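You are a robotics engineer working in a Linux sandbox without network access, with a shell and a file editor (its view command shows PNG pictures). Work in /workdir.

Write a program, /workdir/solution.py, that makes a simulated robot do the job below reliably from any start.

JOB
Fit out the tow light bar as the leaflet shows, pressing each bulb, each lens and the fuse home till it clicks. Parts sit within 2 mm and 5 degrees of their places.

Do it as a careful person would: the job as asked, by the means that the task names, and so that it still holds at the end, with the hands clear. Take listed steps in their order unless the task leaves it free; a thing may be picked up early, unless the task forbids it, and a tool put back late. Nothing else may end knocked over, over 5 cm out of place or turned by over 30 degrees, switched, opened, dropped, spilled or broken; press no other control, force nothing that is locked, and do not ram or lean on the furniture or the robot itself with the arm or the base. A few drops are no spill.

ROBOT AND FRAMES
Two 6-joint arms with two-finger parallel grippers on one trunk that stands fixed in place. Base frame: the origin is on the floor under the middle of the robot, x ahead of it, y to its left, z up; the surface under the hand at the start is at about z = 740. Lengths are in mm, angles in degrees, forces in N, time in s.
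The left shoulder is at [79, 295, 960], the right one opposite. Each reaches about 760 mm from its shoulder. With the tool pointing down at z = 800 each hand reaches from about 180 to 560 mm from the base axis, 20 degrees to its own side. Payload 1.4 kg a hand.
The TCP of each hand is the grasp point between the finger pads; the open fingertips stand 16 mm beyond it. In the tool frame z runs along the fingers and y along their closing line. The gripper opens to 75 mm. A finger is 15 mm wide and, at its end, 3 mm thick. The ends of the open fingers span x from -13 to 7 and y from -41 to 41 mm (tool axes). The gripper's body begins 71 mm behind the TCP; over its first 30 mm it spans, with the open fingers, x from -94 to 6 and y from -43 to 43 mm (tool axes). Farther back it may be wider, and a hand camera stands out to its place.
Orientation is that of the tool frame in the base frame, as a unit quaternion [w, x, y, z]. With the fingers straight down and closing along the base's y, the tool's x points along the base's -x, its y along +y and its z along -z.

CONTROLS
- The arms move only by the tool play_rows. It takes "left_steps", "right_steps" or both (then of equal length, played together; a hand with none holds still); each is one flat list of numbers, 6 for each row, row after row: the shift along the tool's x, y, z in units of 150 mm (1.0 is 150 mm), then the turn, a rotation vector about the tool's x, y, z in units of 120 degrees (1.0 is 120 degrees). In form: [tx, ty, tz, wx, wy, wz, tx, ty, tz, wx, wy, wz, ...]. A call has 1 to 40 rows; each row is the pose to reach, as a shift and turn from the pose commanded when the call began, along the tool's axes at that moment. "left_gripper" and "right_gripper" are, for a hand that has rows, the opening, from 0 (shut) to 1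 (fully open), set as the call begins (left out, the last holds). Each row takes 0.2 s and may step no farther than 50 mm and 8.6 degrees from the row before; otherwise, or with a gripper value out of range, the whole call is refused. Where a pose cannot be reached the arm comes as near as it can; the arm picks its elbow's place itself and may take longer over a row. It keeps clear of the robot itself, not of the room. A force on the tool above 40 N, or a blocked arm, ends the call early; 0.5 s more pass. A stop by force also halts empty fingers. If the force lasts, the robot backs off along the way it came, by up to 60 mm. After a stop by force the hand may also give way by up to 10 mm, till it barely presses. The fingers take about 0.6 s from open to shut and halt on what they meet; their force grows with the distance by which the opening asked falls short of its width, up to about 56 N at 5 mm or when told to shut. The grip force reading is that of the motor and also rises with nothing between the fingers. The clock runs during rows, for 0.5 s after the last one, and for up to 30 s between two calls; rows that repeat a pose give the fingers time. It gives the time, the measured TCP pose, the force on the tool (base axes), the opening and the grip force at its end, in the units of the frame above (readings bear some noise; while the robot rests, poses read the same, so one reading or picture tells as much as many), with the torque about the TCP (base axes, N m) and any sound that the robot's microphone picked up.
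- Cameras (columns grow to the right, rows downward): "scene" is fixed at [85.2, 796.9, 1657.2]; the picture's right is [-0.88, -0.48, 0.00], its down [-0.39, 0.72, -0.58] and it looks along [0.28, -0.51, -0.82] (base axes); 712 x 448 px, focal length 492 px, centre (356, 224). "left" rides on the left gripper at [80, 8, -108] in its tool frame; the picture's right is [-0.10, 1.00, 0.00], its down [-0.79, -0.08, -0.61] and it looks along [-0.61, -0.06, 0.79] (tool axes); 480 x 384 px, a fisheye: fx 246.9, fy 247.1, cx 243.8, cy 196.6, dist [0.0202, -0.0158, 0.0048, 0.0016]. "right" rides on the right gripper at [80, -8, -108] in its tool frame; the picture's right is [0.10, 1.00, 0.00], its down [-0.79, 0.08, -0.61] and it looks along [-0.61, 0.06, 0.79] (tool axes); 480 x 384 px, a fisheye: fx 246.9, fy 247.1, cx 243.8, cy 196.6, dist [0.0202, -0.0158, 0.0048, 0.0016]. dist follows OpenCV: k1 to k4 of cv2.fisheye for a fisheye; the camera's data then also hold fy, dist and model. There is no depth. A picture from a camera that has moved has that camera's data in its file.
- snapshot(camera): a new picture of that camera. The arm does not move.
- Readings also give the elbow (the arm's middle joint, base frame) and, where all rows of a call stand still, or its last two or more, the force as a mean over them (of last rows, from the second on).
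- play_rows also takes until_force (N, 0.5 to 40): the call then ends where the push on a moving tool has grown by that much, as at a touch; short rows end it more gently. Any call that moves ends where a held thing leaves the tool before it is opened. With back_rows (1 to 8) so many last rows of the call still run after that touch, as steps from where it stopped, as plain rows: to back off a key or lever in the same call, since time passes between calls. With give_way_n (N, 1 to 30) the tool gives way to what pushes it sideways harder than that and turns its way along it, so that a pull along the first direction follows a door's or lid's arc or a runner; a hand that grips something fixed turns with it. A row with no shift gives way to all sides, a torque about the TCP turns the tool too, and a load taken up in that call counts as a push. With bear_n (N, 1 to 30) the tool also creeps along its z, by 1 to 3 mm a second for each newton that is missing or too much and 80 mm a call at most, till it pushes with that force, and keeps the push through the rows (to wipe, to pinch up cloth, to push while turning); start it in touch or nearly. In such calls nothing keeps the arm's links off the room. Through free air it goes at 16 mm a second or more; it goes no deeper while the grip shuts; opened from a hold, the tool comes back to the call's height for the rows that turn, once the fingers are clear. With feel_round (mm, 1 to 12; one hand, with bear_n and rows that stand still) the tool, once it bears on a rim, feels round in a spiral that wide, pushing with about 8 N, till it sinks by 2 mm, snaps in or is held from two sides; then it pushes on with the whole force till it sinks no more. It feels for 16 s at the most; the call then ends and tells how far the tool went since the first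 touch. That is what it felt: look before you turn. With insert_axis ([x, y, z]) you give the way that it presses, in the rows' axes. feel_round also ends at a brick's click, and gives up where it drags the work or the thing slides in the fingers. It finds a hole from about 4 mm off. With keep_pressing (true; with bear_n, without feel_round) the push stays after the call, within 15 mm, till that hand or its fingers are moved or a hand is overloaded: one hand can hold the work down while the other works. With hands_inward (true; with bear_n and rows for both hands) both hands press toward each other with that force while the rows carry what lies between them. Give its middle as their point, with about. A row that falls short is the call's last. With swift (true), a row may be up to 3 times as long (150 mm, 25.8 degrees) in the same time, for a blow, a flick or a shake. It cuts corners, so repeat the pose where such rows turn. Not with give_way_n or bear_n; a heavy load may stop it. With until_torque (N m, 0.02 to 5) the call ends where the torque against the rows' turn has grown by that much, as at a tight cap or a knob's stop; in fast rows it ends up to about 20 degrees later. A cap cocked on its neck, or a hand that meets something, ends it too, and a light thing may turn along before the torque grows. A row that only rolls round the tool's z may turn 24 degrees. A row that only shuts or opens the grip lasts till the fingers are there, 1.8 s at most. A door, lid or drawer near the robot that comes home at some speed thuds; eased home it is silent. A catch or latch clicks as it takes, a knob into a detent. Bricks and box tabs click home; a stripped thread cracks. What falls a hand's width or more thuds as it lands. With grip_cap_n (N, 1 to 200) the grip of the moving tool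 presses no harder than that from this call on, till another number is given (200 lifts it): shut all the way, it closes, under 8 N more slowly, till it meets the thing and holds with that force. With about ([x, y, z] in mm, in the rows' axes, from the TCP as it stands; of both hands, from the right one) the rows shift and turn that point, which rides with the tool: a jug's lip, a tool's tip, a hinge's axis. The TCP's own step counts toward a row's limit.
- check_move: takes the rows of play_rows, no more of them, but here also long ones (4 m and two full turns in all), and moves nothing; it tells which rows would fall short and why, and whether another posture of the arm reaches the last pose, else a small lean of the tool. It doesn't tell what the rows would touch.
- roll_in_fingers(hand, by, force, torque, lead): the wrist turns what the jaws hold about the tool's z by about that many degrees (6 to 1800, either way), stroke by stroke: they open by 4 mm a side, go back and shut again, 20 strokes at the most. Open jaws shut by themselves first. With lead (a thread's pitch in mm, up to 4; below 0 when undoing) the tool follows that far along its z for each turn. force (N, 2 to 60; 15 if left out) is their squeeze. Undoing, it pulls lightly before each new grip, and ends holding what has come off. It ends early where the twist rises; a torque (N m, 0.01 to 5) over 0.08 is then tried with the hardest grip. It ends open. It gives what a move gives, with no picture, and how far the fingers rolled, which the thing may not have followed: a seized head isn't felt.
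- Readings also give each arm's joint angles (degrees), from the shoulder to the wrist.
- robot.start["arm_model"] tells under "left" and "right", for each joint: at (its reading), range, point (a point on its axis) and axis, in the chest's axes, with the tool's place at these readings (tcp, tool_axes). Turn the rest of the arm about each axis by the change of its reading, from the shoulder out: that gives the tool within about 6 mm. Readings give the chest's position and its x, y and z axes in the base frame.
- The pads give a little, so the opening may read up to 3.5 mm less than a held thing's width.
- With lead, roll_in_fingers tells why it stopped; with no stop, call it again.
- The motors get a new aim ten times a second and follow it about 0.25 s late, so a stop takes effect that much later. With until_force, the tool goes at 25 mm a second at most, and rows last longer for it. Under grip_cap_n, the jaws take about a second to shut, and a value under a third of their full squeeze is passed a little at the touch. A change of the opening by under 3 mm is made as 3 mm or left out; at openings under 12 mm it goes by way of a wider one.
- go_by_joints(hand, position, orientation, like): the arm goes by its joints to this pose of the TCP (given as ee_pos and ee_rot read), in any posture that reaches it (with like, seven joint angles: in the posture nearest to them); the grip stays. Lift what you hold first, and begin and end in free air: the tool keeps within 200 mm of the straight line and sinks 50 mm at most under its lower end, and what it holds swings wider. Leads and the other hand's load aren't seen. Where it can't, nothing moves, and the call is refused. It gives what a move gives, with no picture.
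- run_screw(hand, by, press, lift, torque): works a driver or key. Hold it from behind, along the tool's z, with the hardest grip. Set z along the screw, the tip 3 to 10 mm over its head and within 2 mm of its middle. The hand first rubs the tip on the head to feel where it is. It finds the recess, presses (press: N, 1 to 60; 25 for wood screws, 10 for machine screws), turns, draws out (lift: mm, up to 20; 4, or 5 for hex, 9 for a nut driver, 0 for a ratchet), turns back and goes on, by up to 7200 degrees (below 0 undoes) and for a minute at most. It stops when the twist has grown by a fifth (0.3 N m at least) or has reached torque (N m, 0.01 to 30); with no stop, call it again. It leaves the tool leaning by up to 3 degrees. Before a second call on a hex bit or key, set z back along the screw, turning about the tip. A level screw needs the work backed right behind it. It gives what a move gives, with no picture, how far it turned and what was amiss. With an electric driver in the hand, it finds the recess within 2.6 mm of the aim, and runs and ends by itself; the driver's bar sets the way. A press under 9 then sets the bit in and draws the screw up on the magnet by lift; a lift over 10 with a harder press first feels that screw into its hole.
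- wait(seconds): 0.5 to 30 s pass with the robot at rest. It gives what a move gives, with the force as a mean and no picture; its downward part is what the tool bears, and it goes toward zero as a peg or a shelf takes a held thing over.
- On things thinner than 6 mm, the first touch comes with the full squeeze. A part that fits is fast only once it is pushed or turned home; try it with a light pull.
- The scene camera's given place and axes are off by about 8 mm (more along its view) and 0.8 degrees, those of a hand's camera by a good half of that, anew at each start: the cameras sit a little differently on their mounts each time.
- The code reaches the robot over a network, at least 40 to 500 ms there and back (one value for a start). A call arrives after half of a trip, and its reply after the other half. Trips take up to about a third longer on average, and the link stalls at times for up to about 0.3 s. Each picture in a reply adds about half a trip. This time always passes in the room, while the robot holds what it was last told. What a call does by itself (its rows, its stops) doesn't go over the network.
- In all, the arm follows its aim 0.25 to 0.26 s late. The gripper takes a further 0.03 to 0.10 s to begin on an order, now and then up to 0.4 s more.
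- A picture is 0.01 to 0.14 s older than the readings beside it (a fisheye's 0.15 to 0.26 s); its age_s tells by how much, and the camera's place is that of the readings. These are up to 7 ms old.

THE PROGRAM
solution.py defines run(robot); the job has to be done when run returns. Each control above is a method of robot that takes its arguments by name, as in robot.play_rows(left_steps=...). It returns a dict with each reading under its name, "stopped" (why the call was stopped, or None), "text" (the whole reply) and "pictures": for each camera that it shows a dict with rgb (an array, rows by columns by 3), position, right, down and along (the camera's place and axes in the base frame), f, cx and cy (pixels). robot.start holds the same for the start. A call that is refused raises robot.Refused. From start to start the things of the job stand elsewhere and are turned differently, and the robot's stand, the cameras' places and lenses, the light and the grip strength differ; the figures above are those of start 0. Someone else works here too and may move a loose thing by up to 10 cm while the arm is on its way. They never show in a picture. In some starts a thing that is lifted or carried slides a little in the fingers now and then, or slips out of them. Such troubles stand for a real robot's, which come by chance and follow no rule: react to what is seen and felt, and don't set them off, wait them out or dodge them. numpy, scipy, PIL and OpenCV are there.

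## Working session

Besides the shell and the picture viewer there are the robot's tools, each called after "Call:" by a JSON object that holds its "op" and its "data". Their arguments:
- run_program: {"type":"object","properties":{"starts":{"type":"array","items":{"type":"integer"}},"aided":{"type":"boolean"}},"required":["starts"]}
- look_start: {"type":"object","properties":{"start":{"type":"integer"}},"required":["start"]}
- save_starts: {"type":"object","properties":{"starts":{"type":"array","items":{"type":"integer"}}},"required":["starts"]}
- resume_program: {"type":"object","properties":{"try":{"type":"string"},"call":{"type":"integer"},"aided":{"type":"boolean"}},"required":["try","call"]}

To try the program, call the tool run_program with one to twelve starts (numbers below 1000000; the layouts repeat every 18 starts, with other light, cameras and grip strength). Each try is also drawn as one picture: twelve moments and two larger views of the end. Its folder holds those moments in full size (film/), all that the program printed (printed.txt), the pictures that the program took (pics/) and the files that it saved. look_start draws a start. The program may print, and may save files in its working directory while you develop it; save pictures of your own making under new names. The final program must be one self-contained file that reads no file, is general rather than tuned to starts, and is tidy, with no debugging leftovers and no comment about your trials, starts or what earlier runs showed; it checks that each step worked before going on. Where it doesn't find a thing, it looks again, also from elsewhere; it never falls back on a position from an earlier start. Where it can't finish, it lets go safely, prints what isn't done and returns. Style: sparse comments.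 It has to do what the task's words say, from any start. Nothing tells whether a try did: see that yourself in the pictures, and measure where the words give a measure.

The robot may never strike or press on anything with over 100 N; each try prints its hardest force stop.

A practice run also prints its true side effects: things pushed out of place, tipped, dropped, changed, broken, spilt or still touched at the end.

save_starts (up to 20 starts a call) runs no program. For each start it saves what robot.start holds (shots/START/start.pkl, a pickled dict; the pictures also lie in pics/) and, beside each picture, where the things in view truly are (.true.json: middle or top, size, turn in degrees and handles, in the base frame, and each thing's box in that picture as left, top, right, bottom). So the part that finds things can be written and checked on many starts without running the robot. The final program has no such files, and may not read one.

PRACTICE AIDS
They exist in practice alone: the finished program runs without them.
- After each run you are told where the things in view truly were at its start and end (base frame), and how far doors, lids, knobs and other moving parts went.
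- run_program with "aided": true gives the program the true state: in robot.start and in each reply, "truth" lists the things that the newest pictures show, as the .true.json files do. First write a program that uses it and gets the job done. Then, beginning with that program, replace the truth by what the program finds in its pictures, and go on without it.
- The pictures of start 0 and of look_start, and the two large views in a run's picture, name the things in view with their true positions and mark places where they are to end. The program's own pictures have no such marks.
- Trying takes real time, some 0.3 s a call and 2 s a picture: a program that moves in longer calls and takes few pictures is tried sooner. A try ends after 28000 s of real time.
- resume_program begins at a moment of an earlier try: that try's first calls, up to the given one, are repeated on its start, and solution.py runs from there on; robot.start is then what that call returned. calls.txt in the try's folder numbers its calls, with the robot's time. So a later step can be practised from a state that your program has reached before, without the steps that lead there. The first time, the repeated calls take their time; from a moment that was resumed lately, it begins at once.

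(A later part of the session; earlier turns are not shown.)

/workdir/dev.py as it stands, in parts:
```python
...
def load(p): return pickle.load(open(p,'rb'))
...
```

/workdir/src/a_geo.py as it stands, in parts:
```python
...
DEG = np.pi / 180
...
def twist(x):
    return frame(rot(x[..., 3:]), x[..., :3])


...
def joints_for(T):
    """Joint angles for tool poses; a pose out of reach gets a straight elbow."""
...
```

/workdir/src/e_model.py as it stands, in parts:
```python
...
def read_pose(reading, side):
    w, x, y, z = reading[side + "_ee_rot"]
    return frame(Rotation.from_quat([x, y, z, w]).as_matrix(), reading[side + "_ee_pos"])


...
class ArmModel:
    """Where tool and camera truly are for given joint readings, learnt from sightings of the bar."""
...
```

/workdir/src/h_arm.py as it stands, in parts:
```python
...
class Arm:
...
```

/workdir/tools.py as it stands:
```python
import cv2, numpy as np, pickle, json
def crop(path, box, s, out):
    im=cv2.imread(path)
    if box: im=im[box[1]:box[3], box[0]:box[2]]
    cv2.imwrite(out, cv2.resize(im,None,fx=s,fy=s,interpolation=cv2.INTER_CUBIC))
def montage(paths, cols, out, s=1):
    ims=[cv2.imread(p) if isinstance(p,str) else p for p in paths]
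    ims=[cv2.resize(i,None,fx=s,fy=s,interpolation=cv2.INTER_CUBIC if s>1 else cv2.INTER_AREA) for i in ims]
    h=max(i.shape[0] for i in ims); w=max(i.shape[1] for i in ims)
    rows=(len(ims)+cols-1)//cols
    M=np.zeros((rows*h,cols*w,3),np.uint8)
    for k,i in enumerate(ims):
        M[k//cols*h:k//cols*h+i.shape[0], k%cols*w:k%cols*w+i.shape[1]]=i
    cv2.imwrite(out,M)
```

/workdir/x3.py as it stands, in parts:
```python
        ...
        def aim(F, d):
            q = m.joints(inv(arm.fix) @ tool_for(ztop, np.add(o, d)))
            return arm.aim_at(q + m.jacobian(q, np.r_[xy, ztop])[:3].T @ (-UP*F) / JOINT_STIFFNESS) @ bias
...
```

```bash
cd /workdir; grep -v '^\.\.\.' runs/013_start3/printed.txt | sed 's/array//g; s/  */ /g' | cut -c1-420
```

```text
mount True
last [0.5 0.4 0.8]
cup found 72 0.9 [-87. 439.6 14.1] [ 0. -0. 57.3]
 at [0.4 0.4 0.2] [ 0.5 -0.1 0.3]
 width 42.6 12.9 [0.2 0.1 0.2]
 in hand 45 0.64 [-1.1 -0.1 7.7] axis [-23.3 -0.1 -52.4] moved [-0.6 0.3 -0.1] [-0.1 -1. 0.1] [1.2 0.3 1.7]
spiral (2.5, 0) [ 3.7 1.4 10.6] [3. 1.1 3.2] touch [ 0.4 -0.5 -5.3] [-0.1 0.4 0.6] [ 0.6 -0.4 -9. ] [ 1.5 -0.4 0.7] [(([ 0., 0., 796.]), 1)] []
spiral (-2.5, 0) [-3.8 1.5 12.8] [-1.6 -1.3 3.9] touch [-3.7 1. -0.9] [-0.1 -1. 2.7] [-3.8 0.5 -0.8] [-4.2 0.5 -0.4] [1.4 0.2 3.3] [(([ -5., 1., 805.]), 0)] []
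spiral (0, 2.5) [ 2.8 1.4 17.9] [-0.9 2.1 0.6] touch [-1.2 2.7 -0.6] [-0.6 0. 2.7] [-1. 3.1 -0.5] [ 0.1 2.8 -0.7] [ 0.3 -0.3 4.1] [(([ -1., 3., 805.]), 0)] []
spiral (-2.5, -2.5) [-1.3 -3.8 17.8] [-1.6 -2.9 3.1] touch [-3.2 -2.2 -0.9] [-0.1 -0.1 4.2] [-2.9 -2.2 -0.8] [-2.6 -2.6 -1. ] [ 0.1 -0.8 5.4] [(([ -3., -2., 804.]), 0)] []
wide (2.5, 0) [ 4.1 -0.4 17.1] [1.9 0.3 2.2] touch [ 0.3 -0.3 -7. ] [ 0.7 -0.8 0.3] [ 0.4 0.1 -14.4] [ 1.2 -0.9 0. ] [(([ 0., 0., 790.]), 1)] []
wide (-2.5, 0) [-1.2 -0.4 16.5] [-2.2 0.2 3.4] touch [-3.8 0.8 -1. ] [0.5 0.1 4.1] [-3.9 0.6 -0.9] [-2. -2.1 -0.9] [ 1.2 -0.2 5.3] [(([ -3., -2., 805.]), 2)] []
wide (0, 2.5) [ 1. 0.9 15.5] [-0. 3.4 1. ] touch [-1.2 2.7 -0.8] [0.5 0.4 3. ] [-1.4 3.9 -1. ] [ 0.4 0.8 -11.4] [ 2.4 -2. -1.6] [(([ -1., 1., 794.]), 3)] []
wide (3, -3) [ 5.1 -4.9 17.2] [ 2. -2.6 0.2] touch [-0.1 -1.7 -5.5] [1.9 0. 1.5] [ 0.1 -0.8 -11.8] [ 2.2 -0.9 -1. ] [(([ -1., 0., 794.]), 2)] []
feel (2.5, 0) [ 4.2 -0.9 16.9] [ 3. -0.4 4. ] touch [-0.2 -0.1 -6.4] [ 2.1 -0.1 -0.1] [ 0.7 -2.8 -18.4] [-0.8 0.1 6.2] [(([ 0., 0., 789.]), 1)] ['the left tool went since the first touch: [0.8, -0.6, -2.1]']
Traceback (most recent call last):
 File "solution.py", line 784, in run
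 _run(robot)
 ~~~~^^^^^^^
 File "solution.py", line 758, in run
 trials(L, CUP, held, (0, 170), SOCKET_TOP, -15)
 ~~~~~~^^^^^^^^^^^^^^^^^^^^^^^^^^^^^^^^^^^^^^^^^
 File "solution.py", line 730, in trials
 arm.glide(tool_for(ztop+20, o), 8); arm.glide(tool_for(ztop+10, o), 4); a = foot(); arm.glide(tool_for(ztop+3, o), 3); b = foot()
 ~~~~~~~~~^^^^^^^^^^^^^^^^^^^^^^^^^
 File "solution.py", line 592, in glide
 raise Trouble(f"{self.side} arm: held back")
<run_path>.Trouble: left arm: held back
```

```bash
cd /workdir
cat > t9.py <<'EOF'
from dev import *
def seq(path,h='left'):
    S,L=load(path);m=ArmModel(S,h);aim=read_pose(S,h);out=[]
    Q=lambda T:joints_for(inv(m.base)@T)
    for n,kw,r in L:
        if n!='play_rows' or h+'_steps' not in kw: continue
        if r['stopped'] or 'bear_n' in kw: break
        A=aim@twist(np.array(kw[h+'_steps']).reshape(-1,6)*Arm.ROW_UNITS);aim=A[-1]
        out.append((Q(A),Q(read_pose(r,h)),np.array(r.get(h+'_mean force',r[h+'_ft_force'])),inv(m.base)@aim,inv(m.base)@read_pose(r,h),r['t']))
    return out
if __name__=='__main__':
    s=seq('runs/012_start3/calls.pkl');p=s[0]
    for k,c in enumerate(s):
        if 69<=k<=96: print(k,len(c[0]),'dcmd',(c[0][-1]-p[0][-1])/DEG,'dq',(c[1]-p[1])/DEG,'e',(c[0][-1]-c[1])/DEG,(c[3]-c[4])[:3,3].round(1))
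        p=c
EOF
python t9.py
```

```text
69 5 dcmd [-0.17 -4.02 -1.12  5.14  0.21  0.03] dq [-0.35 -3.53 -1.17  5.04  0.48 -0.13] e [ 0.13 -0.39  0.04  0.08 -0.15  0.35] [-0.6  0.8 -2.2]
70 2 dcmd [ 0.14 -0.4   0.04  0.08 -0.21  0.13] dq [ 0.13 -0.4  -0.14  0.07 -0.38  0.4 ] e [ 0.15 -0.4   0.22  0.09  0.01  0.07] [ 0.8  1.  -1.5]
71 2 dcmd [ 0.04 -0.08  0.15  0.03  0.09 -0.2 ] dq [ 0.08 -0.02  0.06 -0.03  0.04 -0.26] e [ 0.11 -0.46  0.32  0.15  0.06  0.14] [ 1.5  0.8 -1.4]
72 2 dcmd [-0.02 -0.07  0.11  0.05  0.06  0.01] dq [ 0.03 -0.16  0.17 -0.02 -0.01  0.03] e [ 0.06 -0.37  0.25  0.22  0.14  0.12] [ 1.6  0.7 -1.1]
73 7 dcmd [-0.  0. -0. -0.  0. -0.] dq [ 0.05  0.04 -0.08  0.14 -0.03  0.15] e [ 0.01 -0.41  0.33  0.08  0.17 -0.03] [ 1.4  0.4 -1.2]
74 7 dcmd [ -0.07   7.87   2.98 -10.85   0.11  -0.13] dq [  0.01   7.22   2.92 -10.52   0.17   0.17] e [-0.07  0.23  0.39 -0.25  0.1  -0.33] [ 2.2 -0.7  2.9]
75 10 dcmd [ -9.47 -11.9   31.57 -18.49  -0.69   0.37] dq [ -9.71 -11.64  32.52 -19.31  -0.2   -0.09] e [ 0.16 -0.03 -0.56  0.57 -0.39  0.13] [-0.7  0.5 -2.5]
76 2 dcmd [ 0.13 -0.27 -0.83  1.07 -0.31  0.1 ] dq [ 0.07 -0.15 -1.    1.04 -0.05  0.06] e [ 0.22 -0.15 -0.38  0.6  -0.65  0.17] [ 0.1  0.  -2.5]
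77 2 dcmd [ 0.07 -0.14 -0.03  0.25 -0.27  0.05] dq [ 0.12 -0.26 -0.38  0.59 -0.54  0.12] e [ 0.17 -0.04 -0.04  0.26 -0.38  0.1 ] [ 0.9  0.1 -0.1]
78 2 dcmd [-0.03  0.07  0.26 -0.22  0.16 -0.04] dq [ 0.06 -0.06  0.31 -0.26 -0.03  0.06] e [ 0.08  0.09 -0.08  0.3  -0.19  0.  ] [ 0.9 -0.2  0.6]
79 2 dcmd [-0.08  0.11  0.02 -0.01  0.18 -0.09] dq [-0.04  0.   -0.01  0.    0.02 -0.04] e [ 0.04  0.2  -0.06  0.28 -0.03 -0.05] [ 1.2 -0.1  1.6]
80 2 dcmd [ 0.03  0.12 -1.07  1.46  0.2   0.02] dq [-0.07  0.06 -0.41  1.03  0.34  0.02] e [ 0.15  0.26 -0.72  0.72 -0.17 -0.04] [-0.4  0.8 -0.9]
81 2 dcmd [ 0.09  0.06 -0.73  0.63 -0.07  0.01] dq [ 0.08  0.09 -1.57  1.35 -0.02 -0.06] e [ 0.16  0.23  0.13  0.   -0.23  0.02] [1.3 0.3 2.5]
82 2 dcmd [ 0.03 -0.01  0.53 -0.44 -0.06  0.05] dq [ 0.06 -0.07  0.6  -0.38 -0.13  0.05] e [ 0.13  0.28  0.06 -0.05 -0.16  0.03] [0.8 0.4 2.5]
83 2 dcmd [-0.02  0.04  0.05 -0.14  0.05  0.02] dq [ 0.    0.01  0.01 -0.02  0.    0.  ] e [ 0.11  0.32  0.1  -0.17 -0.11  0.05] [0.6 0.4 2.8]
84 3 dcmd [-0.03 -0.15 -0.24  0.34  0.06  0.02] dq [ 0.   -0.01  0.04 -0.03 -0.    0.  ] e [ 0.07  0.18 -0.19  0.2  -0.05  0.06] [0.2 0.5 0.6]
85 3 dcmd [-0.03 -0.34 -0.56  0.85  0.06  0.02] dq [-0.03  0.01 -0.41  0.63  0.05 -0.03] e [ 0.07 -0.17 -0.34  0.42 -0.04  0.1 ] [-0.3  0.7 -2.6]
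86 3 dcmd [-0.   -0.56 -0.41  0.7   0.01  0.04] dq [-0.07 -0.48 -0.62  0.61  0.05  0.06] e [ 0.14 -0.25 -0.13  0.5  -0.08  0.09] [ 1.1  0.7 -2.1]
87 3 dcmd [ 0.06 -0.29 -0.06  0.56 -0.04 -0.02] dq [ 0.17 -0.53  0.02  0.64 -0.14  0.02] e [ 0.03 -0.02 -0.21  0.43  0.02  0.05] [ 0.6  0.2 -0.7]
88 3 dcmd [-0.11  0.02 -0.35  0.41  0.1  -0.04] dq [-0.03  0.07 -0.45  0.52  0.02 -0.01] e [-0.04 -0.06 -0.11  0.33  0.1   0.03] [ 0.6 -0.2 -0.7]
89 3 dcmd [-0.08 -0.26 -0.15  0.37  0.08 -0.02] dq [-0.   -0.23 -0.06  0.41  0.02 -0.  ] e [-0.12 -0.09 -0.2   0.28  0.16  0.01] [-0.3 -0.4 -1.4]
90 3 dcmd [-0.08 -0.25 -0.34  0.43  0.06 -0.02] dq [-0.09 -0.09 -0.16  0.26  0.01  0.03] e [-0.11 -0.25 -0.37  0.46  0.2  -0.05] [-0.9 -0.1 -3.4]
91 3 dcmd [ 0.01 -0.39 -0.41  0.64  0.05 -0.06] dq [-0.05 -0.46 -0.66  0.53  0.05 -0.04] e [-0.04 -0.18 -0.12  0.58  0.2  -0.07] [ 1.2 -0.2 -1.4]
92 3 dcmd [ 0.06 -0.16  0.    0.59 -0.   -0.02] dq [-0.02  0.09 -0.42  1.    0.24 -0.09] e [ 0.04 -0.43  0.29  0.16 -0.05 -0.  ] [ 1.5 -0.2 -1.7]
93 3 dcmd [ 0.08 -0.48  0.18  0.06 -0.25  0.07] dq [-0.04 -0.4   0.05  0.22  0.11 -0.01] e [ 0.16 -0.52  0.43  0.   -0.41  0.07] [ 1.4 -0.2 -1.8]
94 3 dcmd [ 0.12 -0.33 -0.09  0.3  -0.36  0.07] dq [ 0.16 -0.25  0.13 -0.06 -0.44  0.06] e [ 0.12 -0.59  0.2   0.36 -0.33  0.08] [ 1.3 -0.3 -3.2]
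95 3 dcmd [-0.04 -0.32 -0.44  0.82  0.08  0.01] dq [-0.03 -0.6  -0.2   0.8   0.01 -0.03] e [ 0.11 -0.32 -0.04  0.38 -0.26  0.12] [ 0.6  0.1 -2.2]
96 3 dcmd [-0.01  0.03 -0.47  0.49  0.07  0.04] dq [ 0.07 -0.02 -0.16  0.3  -0.13  0.04] e [ 0.03 -0.26 -0.34  0.57 -0.07  0.11] [-0.3  0.2 -3.1]
```

```bash
cd /workdir; ls; wc -l src/*.py; cat src/a_geo.py
```

```text
V3.pkl
V3b.pkl
an1.py
an2.py
an3.py
an4.py
an5.py
an6.py
an7.py
an8.py
build.py
cal.pkl
cam.py
dev.py
devtail.py
head.py
kin.py
pics
runs
shots
solution.py
src
start0
t1.py
t2.py
t3.py
t4.py
t5.py
t6.py
t7.py
t8.py
t9.py
tools.py
v
x1.py
x2.py
x3.py
x_common.py
  137 src/a_geo.py
  144 src/b_view.py
   68 src/c_bar.py
   45 src/d_hand.py
   85 src/e_model.py
   41 src/f_parts.py
  106 src/h_arm.py
  626 total
"""Fits out the tow light bar: reflector cups, bulbs, lenses, fuse.

Lengths are in mm. Things are placed in the bar's frame: origin on the table
under the middle socket, x away from the robot, y to the left, z up.
"""
import itertools

import cv2
import numpy as np
from numpy.linalg import inv, norm
from scipy.spatial.transform import Rotation

DEG = np.pi / 180
UP = np.array([0.0, 0.0, 1.0])
TABLE_Z = 740.0


# ---------------------------------------------------------------- geometry

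def unit(v):
    return v / (norm(v, axis=-1, keepdims=True) + 1e-12)


def dot(a, b):
    return np.sum(a * b, axis=-1)


def wrap(angle):
    return (angle + np.pi) % (2 * np.pi) - np.pi


def rot(vector):
    vector = np.asarray(vector, float)
    return Rotation.from_rotvec(vector.reshape(-1, 3)).as_matrix().reshape(vector.shape + (3,))


def frame(R=np.eye(3), p=(0, 0, 0)):
    R, p = np.asarray(R, float), np.asarray(p, float)
    T = np.zeros(np.broadcast_shapes(R.shape[:-2], p.shape[:-1]) + (4, 4))
    T[..., :3, :3], T[..., :3, 3], T[..., 3, 3] = R, p, 1
    return T


def shift(x=0.0, y=0.0, z=0.0):
    return frame(p=(x, y, z))


def spin(angle):
    return frame(rot(np.multiply.outer(angle, UP)))


def twist(x):
    return frame(rot(x[..., 3:]), x[..., :3])


def untwist(T):
    turn = Rotation.from_matrix(T[..., :3, :3].reshape(-1, 3, 3)).as_rotvec()
    return np.concatenate([T[..., :3, 3], turn.reshape(T.shape[:-2] + (3,))], axis=-1)


def apply(T, points):
    return points @ np.swapaxes(T[..., :3, :3], -1, -2) + T[..., None, :3, 3]


def tool_axes(heading, tilt):
    """Fingers leaning from straight down toward the heading, closing level."""
    heading, tilt = np.broadcast_arrays(heading, tilt)
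    ahead = np.stack([np.cos(heading), np.sin(heading), 0 * heading], -1)
    z = ahead * np.sin(tilt)[..., None] - UP * np.cos(tilt)[..., None]
    y = np.cross(UP, ahead)
    return np.stack([np.cross(y, z), y, z], -1)


def circle(radius, n, z=0.0):
    a = np.linspace(0, 2 * np.pi, n, endpoint=False)
    return np.c_[radius * np.cos(a), radius * np.sin(a), np.full(n, z)]


def corners(xs, ys, zs):
    return np.array(list(itertools.product(xs, ys, zs)), float)


# -------------------------------------------------------------- kinematics

SHOULDER, UPPER_ARM, FOREARM, WRIST, TOOL_X, TOOL_Z = 20.0, 264.0, 252.25, 74.0, 44.0, 166.3
JOINT_LOW = np.array([-140, -25, -158, -99, -84, -115]) * DEG
JOINT_HIGH = np.array([140, 170, -8, 71, 84, 115]) * DEG
JOINT_STIFFNESS = np.array([80, 80, 80, 10, 10, 10]) * 1000.0


def chain(q):
    """Tool pose, joint points and joint axes, from the shoulder's upright axis."""
    swivel, side, roll = q[..., 0], q[..., 4, None], q[..., 5, None]
    out = np.stack([np.cos(swivel), np.sin(swivel), 0 * swivel], -1)
    left = np.cross(UP, out)
    slope = np.cumsum(q[..., 1:4], axis=-1)[..., None]
    links = np.cos(slope) * out[..., None, :] + np.sin(slope) * UP
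    shoulder = SHOULDER * out
    elbow = shoulder + UPPER_ARM * links[..., 0, :]
    wrist = elbow + FOREARM * links[..., 1, :]
    hub = wrist + WRIST * links[..., 2, :]
    hinge = np.cross(links[..., 2, :], left)
    z = np.cos(side) * links[..., 2, :] + np.sin(side) * left
    x = -np.cos(roll) * hinge - np.sin(roll) * np.cross(z, hinge)
    pose = frame(np.stack([x, np.cross(z, x), z], -1), hub + TOOL_X * x + TOOL_Z * z)
    points = np.stack([0 * out, shoulder, elbow, wrist, hub, hub], -2)
    axes = np.stack([0 * out + UP, -left, -left, -left, np.cross(links[..., 2, :], left), z], -2)
    return pose, points, axes


def joints_for(T):
    """Joint angles for tool poses; a pose out of reach gets a straight elbow."""
    x, z = T[..., :3, 0], T[..., :3, 2]
    hub = T[..., :3, 3] - TOOL_X * x - TOOL_Z * z
    swivel = np.arctan2(hub[..., 1], hub[..., 0])
    out = np.stack([np.cos(swivel), np.sin(swivel), 0 * swivel], -1)
    left = np.cross(UP, out)
    last = np.arctan2(z[..., 2], dot(z, out))
    last = wrap(last + np.pi / 2) - np.pi / 2
    hinge = -np.sin(last)[..., None] * out + np.cos(last)[..., None] * UP
    reach = dot(hub, out) - WRIST * np.cos(last) - SHOULDER
    rise = hub[..., 2] - WRIST * np.sin(last)
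    cosine = (reach ** 2 + rise ** 2 - UPPER_ARM ** 2 - FOREARM ** 2) / (2 * UPPER_ARM * FOREARM)
    bend = np.arccos(np.clip(cosine, -1, 1))
    first = np.arctan2(rise, reach) + np.arctan2(FOREARM * np.sin(bend), UPPER_ARM + FOREARM * np.cos(bend))
    side = np.arcsin(np.clip(dot(z, left), -1, 1))
    roll = np.arctan2(-dot(x, np.cross(z, hinge)), -dot(x, hinge))
    return np.stack([swivel, first, -bend, last - first + bend, side, roll], -1)


def joint_room(q):
    return np.minimum(q - JOINT_LOW, JOINT_HIGH - q).min(axis=-1)


def jacobian(q, point):
    _, points, axes = chain(q)
    return np.vstack([np.cross(axes, point - points).T, axes.T])
```

```bash
cd /workdir; cat src/b_view.py src/c_bar.py
```

```text
# ------------------------------------------------------------------ vision

GREY = np.array([0.4, 0.45, 0.15])
COOL = np.array([0.0, 0.3, 0.7])


class View:
    """A fisheye picture and the pose that it was taken from."""

    def __init__(self, picture, pose):
        self.rgb = cv2.GaussianBlur(picture["rgb"].astype(np.float32), (0, 0), 0.6)
        self.focal = np.array([picture["f"], picture["fy"]])
        self.centre = np.array([picture["cx"], picture["cy"]])
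        self.dist = np.r_[np.asarray(picture["dist"])[::-1], 1.0]
        self.pose = pose
        rows, columns = np.indices(self.rgb.shape[:2])
        self.free = (np.hypot(columns - self.centre[0], rows - self.centre[1]) < 262).astype(np.uint8)

    def pixels(self, points, pose=np.eye(4)):
        """Where points, given in the frame of a pose, show in the picture."""
        T = inv(self.pose) @ pose
        local = points @ T[:3, :3].T + T[:3, 3]
        off = norm(local[..., :2], axis=-1) + 1e-9
        angle = np.arctan2(off, local[..., 2])
        scale = angle * np.polyval(self.dist, angle ** 2) / off
        return local[..., :2] * scale[..., None] * self.focal + self.centre

    def rays(self, pixels):
        flat = (pixels - self.centre) / self.focal
        bent = norm(flat, axis=-1, keepdims=True) + 1e-9
        angle = bent
        for _ in range(4):
            angle = bent / np.polyval(self.dist, angle ** 2)
        return np.concatenate([flat / bent * np.sin(angle), np.cos(angle)], -1) @ self.pose[:3, :3].T

    def on_level(self, pixels, z):
        rays, eye = self.rays(pixels), self.pose[:3, 3]
        return eye + rays * (z - eye[2]) / np.minimum(rays[..., 2:], -1e-3)

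    def eye(self, pose):
        return (inv(pose) @ self.pose[:, 3])[:3]

    def colours(self, pixels):
        return sample(self.rgb, pixels, cv2.INTER_CUBIC)

    def is_free(self, pixels):
        return sample(self.free, pixels, cv2.INTER_NEAREST) > 0

    def cover(self, points, pose, margin):
        """Marks the convex outline of something in the foreground as hiding what is behind."""
        hull = cv2.convexHull(self.pixels(points, pose).round().astype(np.int32))
        cv2.fillConvexPoly(self.free, hull, 0)
        cv2.polylines(self.free, [hull], True, 0, 2 * margin + 1)


def sample(image, pixels, method):
    grid = pixels.reshape(-1, pixels.shape[-2] if pixels.ndim > 2 else 1, 2).astype(np.float32)
    if not grid.size:
        return np.zeros(pixels.shape[:-1] + image.shape[2:])
    return cv2.remap(image, grid, None, method).reshape(pixels.shape[:-1] + image.shape[2:])


# An edge sample is a row: its point, the direction across it, and the mix of
# red, green and blue that rises in that direction.

def creases(points, tangents, mix, radius=0.0, face=(0, 0, 0)):
    extra = np.r_[mix, radius, face]
    return np.c_[points, tangents, np.tile(extra, (len(points), 1))]


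def straight(a, b, n, mix, **more):
    a, b = np.array(a, float), np.array(b, float)
    points = a + (b - a) * (np.arange(n)[:, None] + 0.5) / n
    return creases(points, np.tile(unit(b - a), (n, 1)), mix, **more)


def round_crease(centre, radius, n, mix, sense=1, bead=0.0):
    ring = circle(1.0, n)
    return creases(centre + radius * ring, sense * np.cross(UP, ring), mix, bead)


def seen_from(eye, table):
    """Edge samples of creases and round beads."""
    points, face = table[:, :3], table[:, 10:13]
    across = unit(np.cross(points - eye, table[:, 3:6]))
    facing = dot(unit(eye - points), face) >= 0.1 * norm(face, axis=1)
    return np.c_[points + across * table[:, 9:10], across, table[:, 6:9]][facing]


def silhouette(eye, points, mix, spacing=2.0):
    """Edge samples round the outline of a convex body."""
    ahead = unit(points.mean(axis=0) - eye)
    across = np.linalg.svd(ahead[None])[2][1:]
    flat = (points - eye) @ across.T / ((points - eye) @ ahead)[:, None]
    hull = points[cv2.convexHull(1000 * flat.astype(np.float32), returnPoints=False).ravel()]
    steps = np.roll(hull, -1, axis=0) - hull
    lengths = norm(np.cross(steps, ahead), axis=1)
    ends = np.cumsum(lengths)
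    at = np.arange(spacing / 2, ends[-1], spacing)
    side = np.searchsorted(ends, at)
    found = hull[side] + steps[side] * (1 - (ends[side] - at) / lengths[side])[:, None]
    out = unit(np.cross(found - eye, steps[side]))
    out *= np.sign(dot(out, found - points.mean(axis=0)))[:, None]
    return np.c_[found, out, np.tile(mix, (len(found), 1))]


def find_edges(view, pose, edges, reach, least):
    """Offsets in pixels to the real edges, their slopes by the pose, and which were found."""
    points, across = edges[:, :3], edges[:, 3:6]
    size = norm(points - view.eye(pose), axis=1, keepdims=True) / view.focal[0]
    steps = np.arange(-reach - 1, reach + 1.01, 0.5)
    lines = view.pixels(points[:, None] + (across * size)[:, None] * steps[:, None], pose)
    profile = dot(view.colours(lines), edges[:, None, 6:9])
    rise, steps = profile[:, 2:] - profile[:, :-2], steps[1:-1]
    best = np.argmax((rise * (1 - 0.3 * np.abs(steps) / reach))[:, 1:-1], axis=1) + 1
    each = np.arange(len(edges))
    before, peak, after = rise[each, best - 1], rise[each, best], rise[each, best + 1]
    offset = steps[best] + 0.25 * (after - before) / np.maximum(2 * peak - before - after, 1e-3)
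    found = (peak > least) & (peak >= np.maximum(before, after)) & view.is_free(lines[each, best + 1])
    return np.where(found, offset, 0), np.c_[across, np.cross(points, across)] / size, found


class Fit:
    """Moves a pose till its outline lies on the edges in the views; sigma is its freedom along the outer axes."""

    def __init__(self, views, pose, outline, sigma, reaches, least=8.0):
        start, axes = pose, np.kron(np.eye(2), pose[:3, :3])
        prior = axes.T @ np.diag(1 / np.square(sigma)) @ axes
        for reach in reaches:
            parts = [find_edges(view, pose, outline(view, pose), reach, least) for view in views]
            offset, slope, found = (np.concatenate(part) for part in zip(*parts))
            offset, slope = offset[found], slope[found]
            drift, step = untwist(inv(start) @ pose), np.zeros(6)
            for scale in np.geomspace(reach / 2, 0.25 + reach / 12, 5):
                weight = 1 / (1 + ((offset - slope @ step) / scale) ** 2) / (0.5 + reach / 4) ** 2
                self.information = slope.T @ (slope * weight[:, None])
                step = np.linalg.solve(self.information + prior, slope.T @ (weight * offset) - prior @ drift)
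            pose = pose @ twist(step)
        self.pose = pose
        self.hits = int(np.sum(np.abs(offset - slope @ step) < 0.7))
        self.share = self.hits / max(len(found), 1)
        self.spread = np.sqrt(np.diag(axes @ inv(self.information + prior) @ axes.T))


# ----------------------------------------------------------------- the bar

PITCH, BAR_TOP, SOCKET_TOP, RING_Z = 85.0, 38.9, 53.8, 41.9
BAR_X, BAR_Y = (-48.3, 37.3), (-279.4, 229.8)
HOLDER = np.array([0.0, -244.8, 53.7])
SOCKETS = np.array([[0, (i - 2) * PITCH, 0] for i in range(5)], float)


def bar_creases():
    rows = []
    front = dict(face=(-1, 0, 0))
    for i, socket in enumerate(SOCKETS):
        rows += [round_crease(socket + RING_Z * UP, 28.16, 24, GREY, sense, 2.77) for sense in (1, -1)]
        rows.append(round_crease(socket + SOCKET_TOP * UP, 6.98, 12, GREY))
        left = 204.8 - 98.81 * i
        stripe = [(-48.2, left, 32.1), (-48.2, left - 64.3, 32.1), (-48.2, left - 64.3, 17.4), (-48.2, left, 17.4)]
        rows += [straight(stripe[k], stripe[(k + 1) % 4], 6 - 2 * (k % 2), -COOL, **front) for k in range(4)]
    (near, far), (right, left), z = BAR_X, BAR_Y, BAR_TOP - 3
    rows += [straight((far - 3, right + 8, z), (far - 3, left - 8, z), 50, -COOL, radius=3),
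             straight((far - 8, left - 3, z), (near + 8, left - 3, z), 10, -COOL, radius=3, face=(0, -1, 0)),
             straight((near + 8, right + 3, z), (far - 8, right + 3, z), 10, -COOL, radius=3, face=(0, 1, 0))]
    block = HOLDER[:2] + np.array([(-7.5, 17.45), (-7.5, -17.45), (7.5, -17.45), (7.5, 17.45)])
    for a, b in zip(block, np.roll(block, -1, axis=0)):
        out, n = np.cross(np.r_[unit(b - a), 0], UP), int(norm(b - a) / 3.4)
        rows += [straight(np.r_[a, BAR_TOP], np.r_[b, BAR_TOP], n, GREY, face=out),
                 straight(np.r_[a, HOLDER[2]], np.r_[b, HOLDER[2]], n, GREY, face=-out)]
    return np.vstack(rows)


BAR_CREASES = bar_creases()


def fit_bar(view, pose, sigma, reaches, scene=None):
    edges = seen_from(view.eye(pose), BAR_CREASES)
    keep = view.is_free(view.pixels(edges[:, :3], pose)) & (norm(edges[:, :3] - view.eye(pose), axis=1) < 520)
    if scene is not None:
        keep[keep] = scene.shows(edges[keep, :3], view.eye(pose), scene.parts)
    return Fit([view], pose, lambda *_: edges[keep], sigma, reaches)


def ring_pairs(view):
    """Pairs of neighbouring black rings, best first, from a plan view at their height."""
    cell, xs, ys = 2.0, np.arange(-260, 260, 2.0), np.arange(-700, 700, 2.0)
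    grid = np.stack(np.broadcast_arrays(xs[:, None], ys, RING_Z), -1)
    plan = (view.colours(view.pixels(grid)) @ COOL).astype(np.float32)
    radius = cell * np.hypot(*(np.indices((37, 37)) - 18))
    ring = -np.exp(-((radius - 28) / 4) ** 2) - 0.7 * (radius < 9)
    match = cv2.matchTemplate(plan, ring.astype(np.float32), cv2.TM_CCOEFF)
    peaks = np.argwhere(match == cv2.dilate(match, np.ones((21, 21))))
    peaks = peaks[np.argsort(-match[tuple(peaks.T)])[:25]]
    centres, scores = grid[tuple(peaks.T + 18)], match[tuple(peaks.T)]
    pairs = [(min(scores[i], scores[k]), i, k) for i, k in itertools.permutations(range(len(peaks)), 2)
             if 68 < centres[k, 1] - centres[i, 1] < 104 and abs(centres[k, 0] - centres[i, 0]) < 30]
    return [(centres[i], centres[k]) for _, i, k in sorted(pairs, reverse=True)]


def search_bar(view):
    """The best fit of the bar when the view's pose is only roughly known."""
    eye, guesses = view.pose[:3, 3], [np.eye(4)]
    for a, b in ring_pairs(view)[:3]:
        a, b = (eye + (p - eye) * PITCH / norm(b - a) for p in (a, b))
        turn = spin(np.arctan2(a[0] - b[0], b[1] - a[1]))
        guesses += [shift(*a) @ turn @ shift(*-(socket + RING_Z * UP)) for socket in SOCKETS[:4]]
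    sigma = [10, 10, 10, 0.05, 0.05, 0.05]
    best = max((fit_bar(view, guess, sigma, (8, 5, 3, 2)) for guess in guesses), key=lambda fit: fit.hits)
    return fit_bar(view, best.pose, sigma, (4, 3, 2, 1.5, 1.5))
```

```bash
cd /workdir; cat src/d_hand.py src/e_model.py src/f_parts.py src/h_arm.py
```

```text
# ---------------------------------------------------------------- the hand

FULL_OPENING = 75.0
FINGER_FRONT = 6.0
# Sections of a finger in tool axes: z, x of the back edge, inner and outer face beyond the half opening.
FINGER = np.array([[12.5, -5, 0, 2.7], [1.5, -14, -0.2, 4.6], [-13.5, -29, 0.8, 7.2], [-31.5, -48, 2.6, 14.6],
                   [-47.5, -75, 3.7, 21.4], [-55, -94, 4.2, 24], [-72, -94, 4.5, 24]])
FINGERTIP = FINGER[0, 0]


def finger_outline(opening):
    rows = []
    for side in (1, -1):
        line = [(back, side * (opening / 2 + inner), z) for z, back, inner, _ in FINGER[3::-1]]
        line.append((FINGER_FRONT, side * opening / 2, FINGERTIP))
        line += [(FINGER_FRONT, side * (opening / 2 + outer), z) for z, _, _, outer in FINGER[:5]]
        line = line[::-side]
        rows += [straight(a, b, 5, (1, 0, 0)) for a, b in zip(line, line[1:])]
    return np.vstack(rows)


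def cover_hand(view, tool, opening):
    for side in (1, -1):
        sections = [corners((back, FINGER_FRONT), side * (opening / 2 + np.array([inner, outer])), (z,))
                    for z, back, inner, outer in FINGER]
        for a, b in zip(sections, sections[1:]):
            view.cover(np.vstack([a, b]), tool, 2)
    view.cover(corners((-94, 8), np.linspace(-43, 43, 5), (-64, -110)), tool, 3)


def hand_spheres(opening, mount):
    """Points and balls (x, y, z, radius) that stand for fingers, body and camera."""
    rows = []
    for z in (12.5, 7, 1.5, -6, -13.5, -22, -31.5, -40, -47.5, -55, -72):
        back, inner, outer = (np.interp(-z, -FINGER[:, 0], FINGER[:, k]) for k in (1, 2, 3))
        xs = np.linspace(back, FINGER_FRONT, 3 + int(-back / 18))
        faces = opening / 2 + np.array([inner, outer] if z > -35 else [outer])
        rows += [(x, y, z, 0) for x in xs for y in np.r_[faces, -faces]]
    rows += [(x, y, -82, 15) for x in (-80, -56, -32, -8) for y in (-29, 0, 29)]
    rows += [(-44, 0, -115, 32), (-44, 0, -145, 32), (-80, 0, -105, 22)]
    camera = mount[:3, 3] - 11 * mount[:3, 2]
    rows += [(*camera, 19)] + [(*(camera + share * ((-14, 0, -135) - camera)), 10) for share in (0.25, 0.5, 0.75)]
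    return np.array(rows, float)


# ------------------------------------------------------------- calibration

def read_pose(reading, side):
    w, x, y, z = reading[side + "_ee_rot"]
    return frame(Rotation.from_quat([x, y, z, w]).as_matrix(), reading[side + "_ee_pos"])


def gravity_torques(pose, points, axes):
    centres = [(points[..., 1, :] + points[..., 2, :]) / 2, (points[..., 2, :] + points[..., 3, :]) / 2,
               points[..., 4, :], pose[..., :3, 3] - 110 * pose[..., :3, 2] - 40 * pose[..., :3, 0]]
    torques = 0
    for centre, mass, joints in zip(centres, (1.2, 1.0, 0.4, 0.8), (2, 3, 4, 6)):
        moment = np.cross(centre[..., None, :] - points, -0.00981 * mass * UP)
        torques = torques + dot(axes, moment) * (np.arange(6) < joints)
    return torques


class ArmModel:
    """Where tool and camera truly are for given joint readings, learnt from sightings of the bar."""

    # Twist of the base, joint offsets, sag per N m, twist of the camera's mount about the TCP.
    SIGMA = np.r_[200, 400, 10, 0.015, 0.015, 0.15, 0, [0.04] * 5, 0, 0.002, 0.002, 0.005, 0.005, 0,
                  0.4, 0.4, 0.5, 0.008, 0.008, 0.008]
    PLAY = 0.12 * DEG

    def __init__(self, start, side):
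        joints = np.array(start["arm_model"][side]["point"]) + start["chest position"]
        self.base = shift(joints[0, 0], joints[0, 1], joints[1, 2])
        picture = start["pictures"][side]
        axes = Rotation.from_matrix(np.c_[picture["right"], picture["down"], picture["along"]]).as_matrix()
        self.given_mount = inv(read_pose(start, side)) @ frame(axes, picture["position"])
        self.guess = shift(-550, 0, -TABLE_Z) @ self.base
        self.values = np.zeros(len(self.SIGMA))
        self.sightings = []

    def placed(self, values=None):
        return self.guess @ twist((self.values if values is None else values)[..., :6])

    def mount(self, values=None):
        return twist((self.values if values is None else values)[..., 18:]) @ self.given_mount

    def errors(self, q, values=None):
        values = self.values if values is None else values
        return values[..., 6:12] + values[..., 12:18] * gravity_torques(*chain(q))

    def tool(self, q, values=None):
        return self.placed(values) @ chain(q + self.errors(q, values))[0]

    def joints(self, pose):
        """The joint readings at which the tool truly has this pose."""
        true = joints_for(inv(self.placed()) @ pose)
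        return true - self.errors(true - self.errors(true))

    def jacobian(self, q, point):
        base = self.placed()
        local = jacobian(q + self.errors(q), (inv(base) @ np.r_[point, 1])[:3])
        return np.kron(np.eye(2), base[:3, :3]) @ local

    def learn_mount(self, picture, opening):
        view, outline = View(picture, self.given_mount), finger_outline(opening)
        sigma = [4, 4, 4, 0.008, 0.008, 0.008]
        fits = [Fit([view], shift(*guess), lambda _, pose: seen_from(view.eye(pose), outline), sigma,
                    (8, 5, 3, 2, 1.5, 1.5), 5) for guess in corners((-4, 4), (-4, 4), (-4, 4))]
        best = max(fits, key=lambda fit: fit.hits)
        if best.share > 0.45:
            self.given_mount = inv(best.pose) @ self.given_mount
        return best.share > 0.45

    def learn(self, q, camera, information):
        play = self.jacobian(q, np.zeros(3)) * self.PLAY
        noise = 4 * inv(information + 1e-6 * np.eye(6)) + play @ play.T + np.diag([0.1] * 3 + [1e-6] * 3)
        self.sightings.append((q, inv(camera), np.linalg.cholesky(inv(noise)).T))
        qs, seen, whiten = (np.array(column) for column in zip(*self.sightings))
        probes = np.vstack([0 * self.SIGMA, np.diag(self.SIGMA * 1e-4)])
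        for _ in range(4):
            values = (self.values + probes)[:, None]
            gap = untwist(self.tool(qs, values) @ self.mount(values) @ seen)
            misfit = np.einsum("nij,knj->kni", whiten, gap)
            misfit /= np.sqrt(1 + np.sum(misfit[0] ** 2, axis=1, keepdims=True) / 40)
            slope = (misfit[1:] - misfit[0]).reshape(len(self.SIGMA), -1) * 1e4
            drift = self.values / np.maximum(self.SIGMA, 1e-9)
            step = np.linalg.solve(slope @ slope.T + np.eye(len(slope)), -slope @ misfit[0].ravel() - drift)
            self.values = self.values + step * self.SIGMA


# --------------------------------------------------------------- the parts

def lathe(*profile):
    return np.vstack([circle(radius, 40, z) for radius, z in profile])


class Kind:
    """A kind of part. Its origin is where it is gripped, and its z points up once it is fitted."""

    def __init__(self, name, pieces, width, foot, rest, lying=0.0):
        self.name, self.pieces, self.width, self.foot, self.lying = name, pieces, width, foot, lying
        self.rest = shift(z=rest) @ frame(rot([0, lying, 0]))
        self.points = np.vstack([piece[0] for piece in pieces])

    def resting(self, x, y, yaw=0.0):
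        return shift(x, y) @ spin(yaw) @ self.rest

    def outline(self, eye, spacing=1.5):
        rows = []
        for points, mix, (low, high) in self.pieces:
            edges = silhouette(eye, points, mix, spacing)
            rows.append(edges[(edges[:, 2] > low) & (edges[:, 2] < high)])
        return np.vstack(rows)


WHOLE = (-np.inf, np.inf)
DOME = lathe((25.6, -16), (25.6, 5.7), (24.1, 14.8), (20.5, 25.5), (14.9, 34.3), (8.5, 39.2))
CUP = Kind("cup", [(lathe((21.9, 3)), -COOL, WHOLE)], 43.0, 14.0, 14.0)
WHITE = Kind("white lens", [(DOME, -COOL, WHOLE)], 51.0, 16.0, 16.0)
RED = Kind("red lens", [(DOME, (-0.6, 0.6, 0), WHOLE)], 51.0, 16.0, 16.0)
AMBER = Kind("amber lens", [(DOME, (-0.5, 0, 0.5), WHOLE)], 51.0, 16.0, 16.0)
BULB = Kind("bulb", [(lathe((6, -16.5), (10.9, -7.5), (12.5, -1.5), (12.3, 3.5), (10.8, 8.5), (8, 12.5), (1.5, 14.8)),
                      -COOL, (-15, np.inf)),
                     (lathe((6.4, -30.5), (6.6, -16.5)), (0, -1, 1), (-np.inf, -17.5))],
            25.0, 30.5, 12.5, 79 * DEG)
FUSE = Kind("fuse", [(corners((-4.1, 4.1), (-14.4, 14.4), (-10.7, 10.7)), (1, -1, 0), WHOLE)]
            + [(corners((-0.3, 0.3), (4.4 * side, 12.5 * side), (-23.3, -10.7)), -COOL, (-np.inf, -13.5))
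               for side in (1, -1)],
            29.0, 23.3, 4.4, 90 * DEG)


# ------------------------------------------------------------------ motion

class Trouble(Exception):
    """A step did not go as planned."""


def between(a, b, stride, turn=7.5 * DEG):
    """Poses on the straight way from a to b, without a."""
    gap = untwist(inv(a) @ b)
    n = int(max(norm(gap[:3]) / stride, norm(gap[3:]) / turn)) + 1
    return a @ twist(np.outer(np.arange(1, n + 1) / n, gap))


class Arm:
    ROW_UNITS = np.repeat([150, 120 * DEG], 3)

    def __init__(self, robot, side):
        self.robot, self.side = robot, side
        self.outward = 1 if side == "left" else -1
        self.model = ArmModel(robot.start, side)
        self.reading = robot.start
        self.aim = read_pose(robot.start, side)
        self.fix = np.eye(4)
        self.sounds = ""

    @property
    def q(self):
        return joints_for(inv(self.model.base) @ read_pose(self.reading, self.side))

    @property
    def pose(self):
        return self.fix @ self.model.tool(self.q)

    @property
    def opening(self):
        return self.reading[self.side + "_grip_width"]

    @property
    def force(self):
        return np.array(self.reading.get(self.side + "_mean force", self.reading[self.side + "_ft_force"]))

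    def aim_at(self, q):
        return self.model.base @ chain(q)[0]

    def aim_for(self, pose):
        return self.aim_at(self.model.joints(inv(self.fix) @ pose))

    def play(self, aims, opening=None, **options):
        """Plays poses, given in the robot's own frame, as rows."""
        if opening is not None:
            options[self.side + "_gripper"] = float(np.clip(opening / FULL_OPENING, 0, 1))
        aims = np.asarray(aims)
        for first in range(0, len(aims), 20):
            batch = aims[first:first + 20]
            rows = untwist(inv(self.aim) @ batch) / self.ROW_UNITS
            self.reading = self.robot.play_rows(**{self.side + "_steps": rows.ravel().tolist()}, **options)
            self.aim = batch[-1]
            self.sounds += self.reading["text"]
            short = [line for line in self.reading["text"].splitlines() if "out of reach" in line]
            if self.reading["stopped"] or short:
                self.aim = read_pose(self.reading, self.side)
                raise Trouble(f"{self.side} arm: {self.reading['stopped'] or short[0]}")

    def glide(self, pose, stride=20.0, **options):
        """Moves straight by what the tool lacks of the pose, so that its lag is made up for."""
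        goal = self.aim_for(pose) @ inv(read_pose(self.reading, self.side)) @ self.aim
        self.play(list(between(self.aim, goal, stride)) + [goal], **options)
        if norm(self.pose[:3, 3] - pose[:3, 3]) > 12:
            self.relax()
            raise Trouble(f"{self.side} arm: held back")

    def relax(self):
        self.play(between(self.aim, read_pose(self.reading, self.side), 10.0))

    def settle(self, pose, within=0.6, tries=4):
        for _ in range(tries):
            gap = untwist(inv(self.pose) @ pose)
            if norm(gap[:3]) < within and norm(gap[3:]) < 0.8 * DEG:
                break
            self.glide(self.pose @ twist(0.8 * gap))

    def follow(self, waypoints, stride=35.0, **options):
        """Goes through joint readings, evenly in the joints."""
        self.fix = np.eye(4)
        aims, q = [self.aim], self.q
        for goal in np.clip(waypoints, JOINT_LOW, JOINT_HIGH):
            fine = self.aim_at(np.linspace(q, goal, 200))
            steps = untwist(inv(fine[:-1]) @ fine[1:])
            rows = np.r_[0, np.cumsum(np.maximum(norm(steps[:, :3], axis=1) / stride, norm(steps[:, 3:], axis=1) / (7 * DEG)))]
            for aim in fine[np.searchsorted(rows, np.linspace(0, rows[-1], int(rows[-1]) + 2)[1:] - 1e-9)]:
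                aims += list(between(aims[-1], aim, 48.0, 8.4 * DEG))
            q = goal
        self.play(aims[1:] + aims[-1:] * 2, **options)

    def grip(self, opening, rows=4, **options):
        self.play([self.aim] * rows, opening, **options)

    def look(self):
        tool = self.pose
        picture = self.robot.snapshot(camera=self.side)["pictures"][self.side]
        view = View(picture, tool @ self.model.mount())
        view.picture = picture
        cover_hand(view, tool, self.opening)
        return view
```

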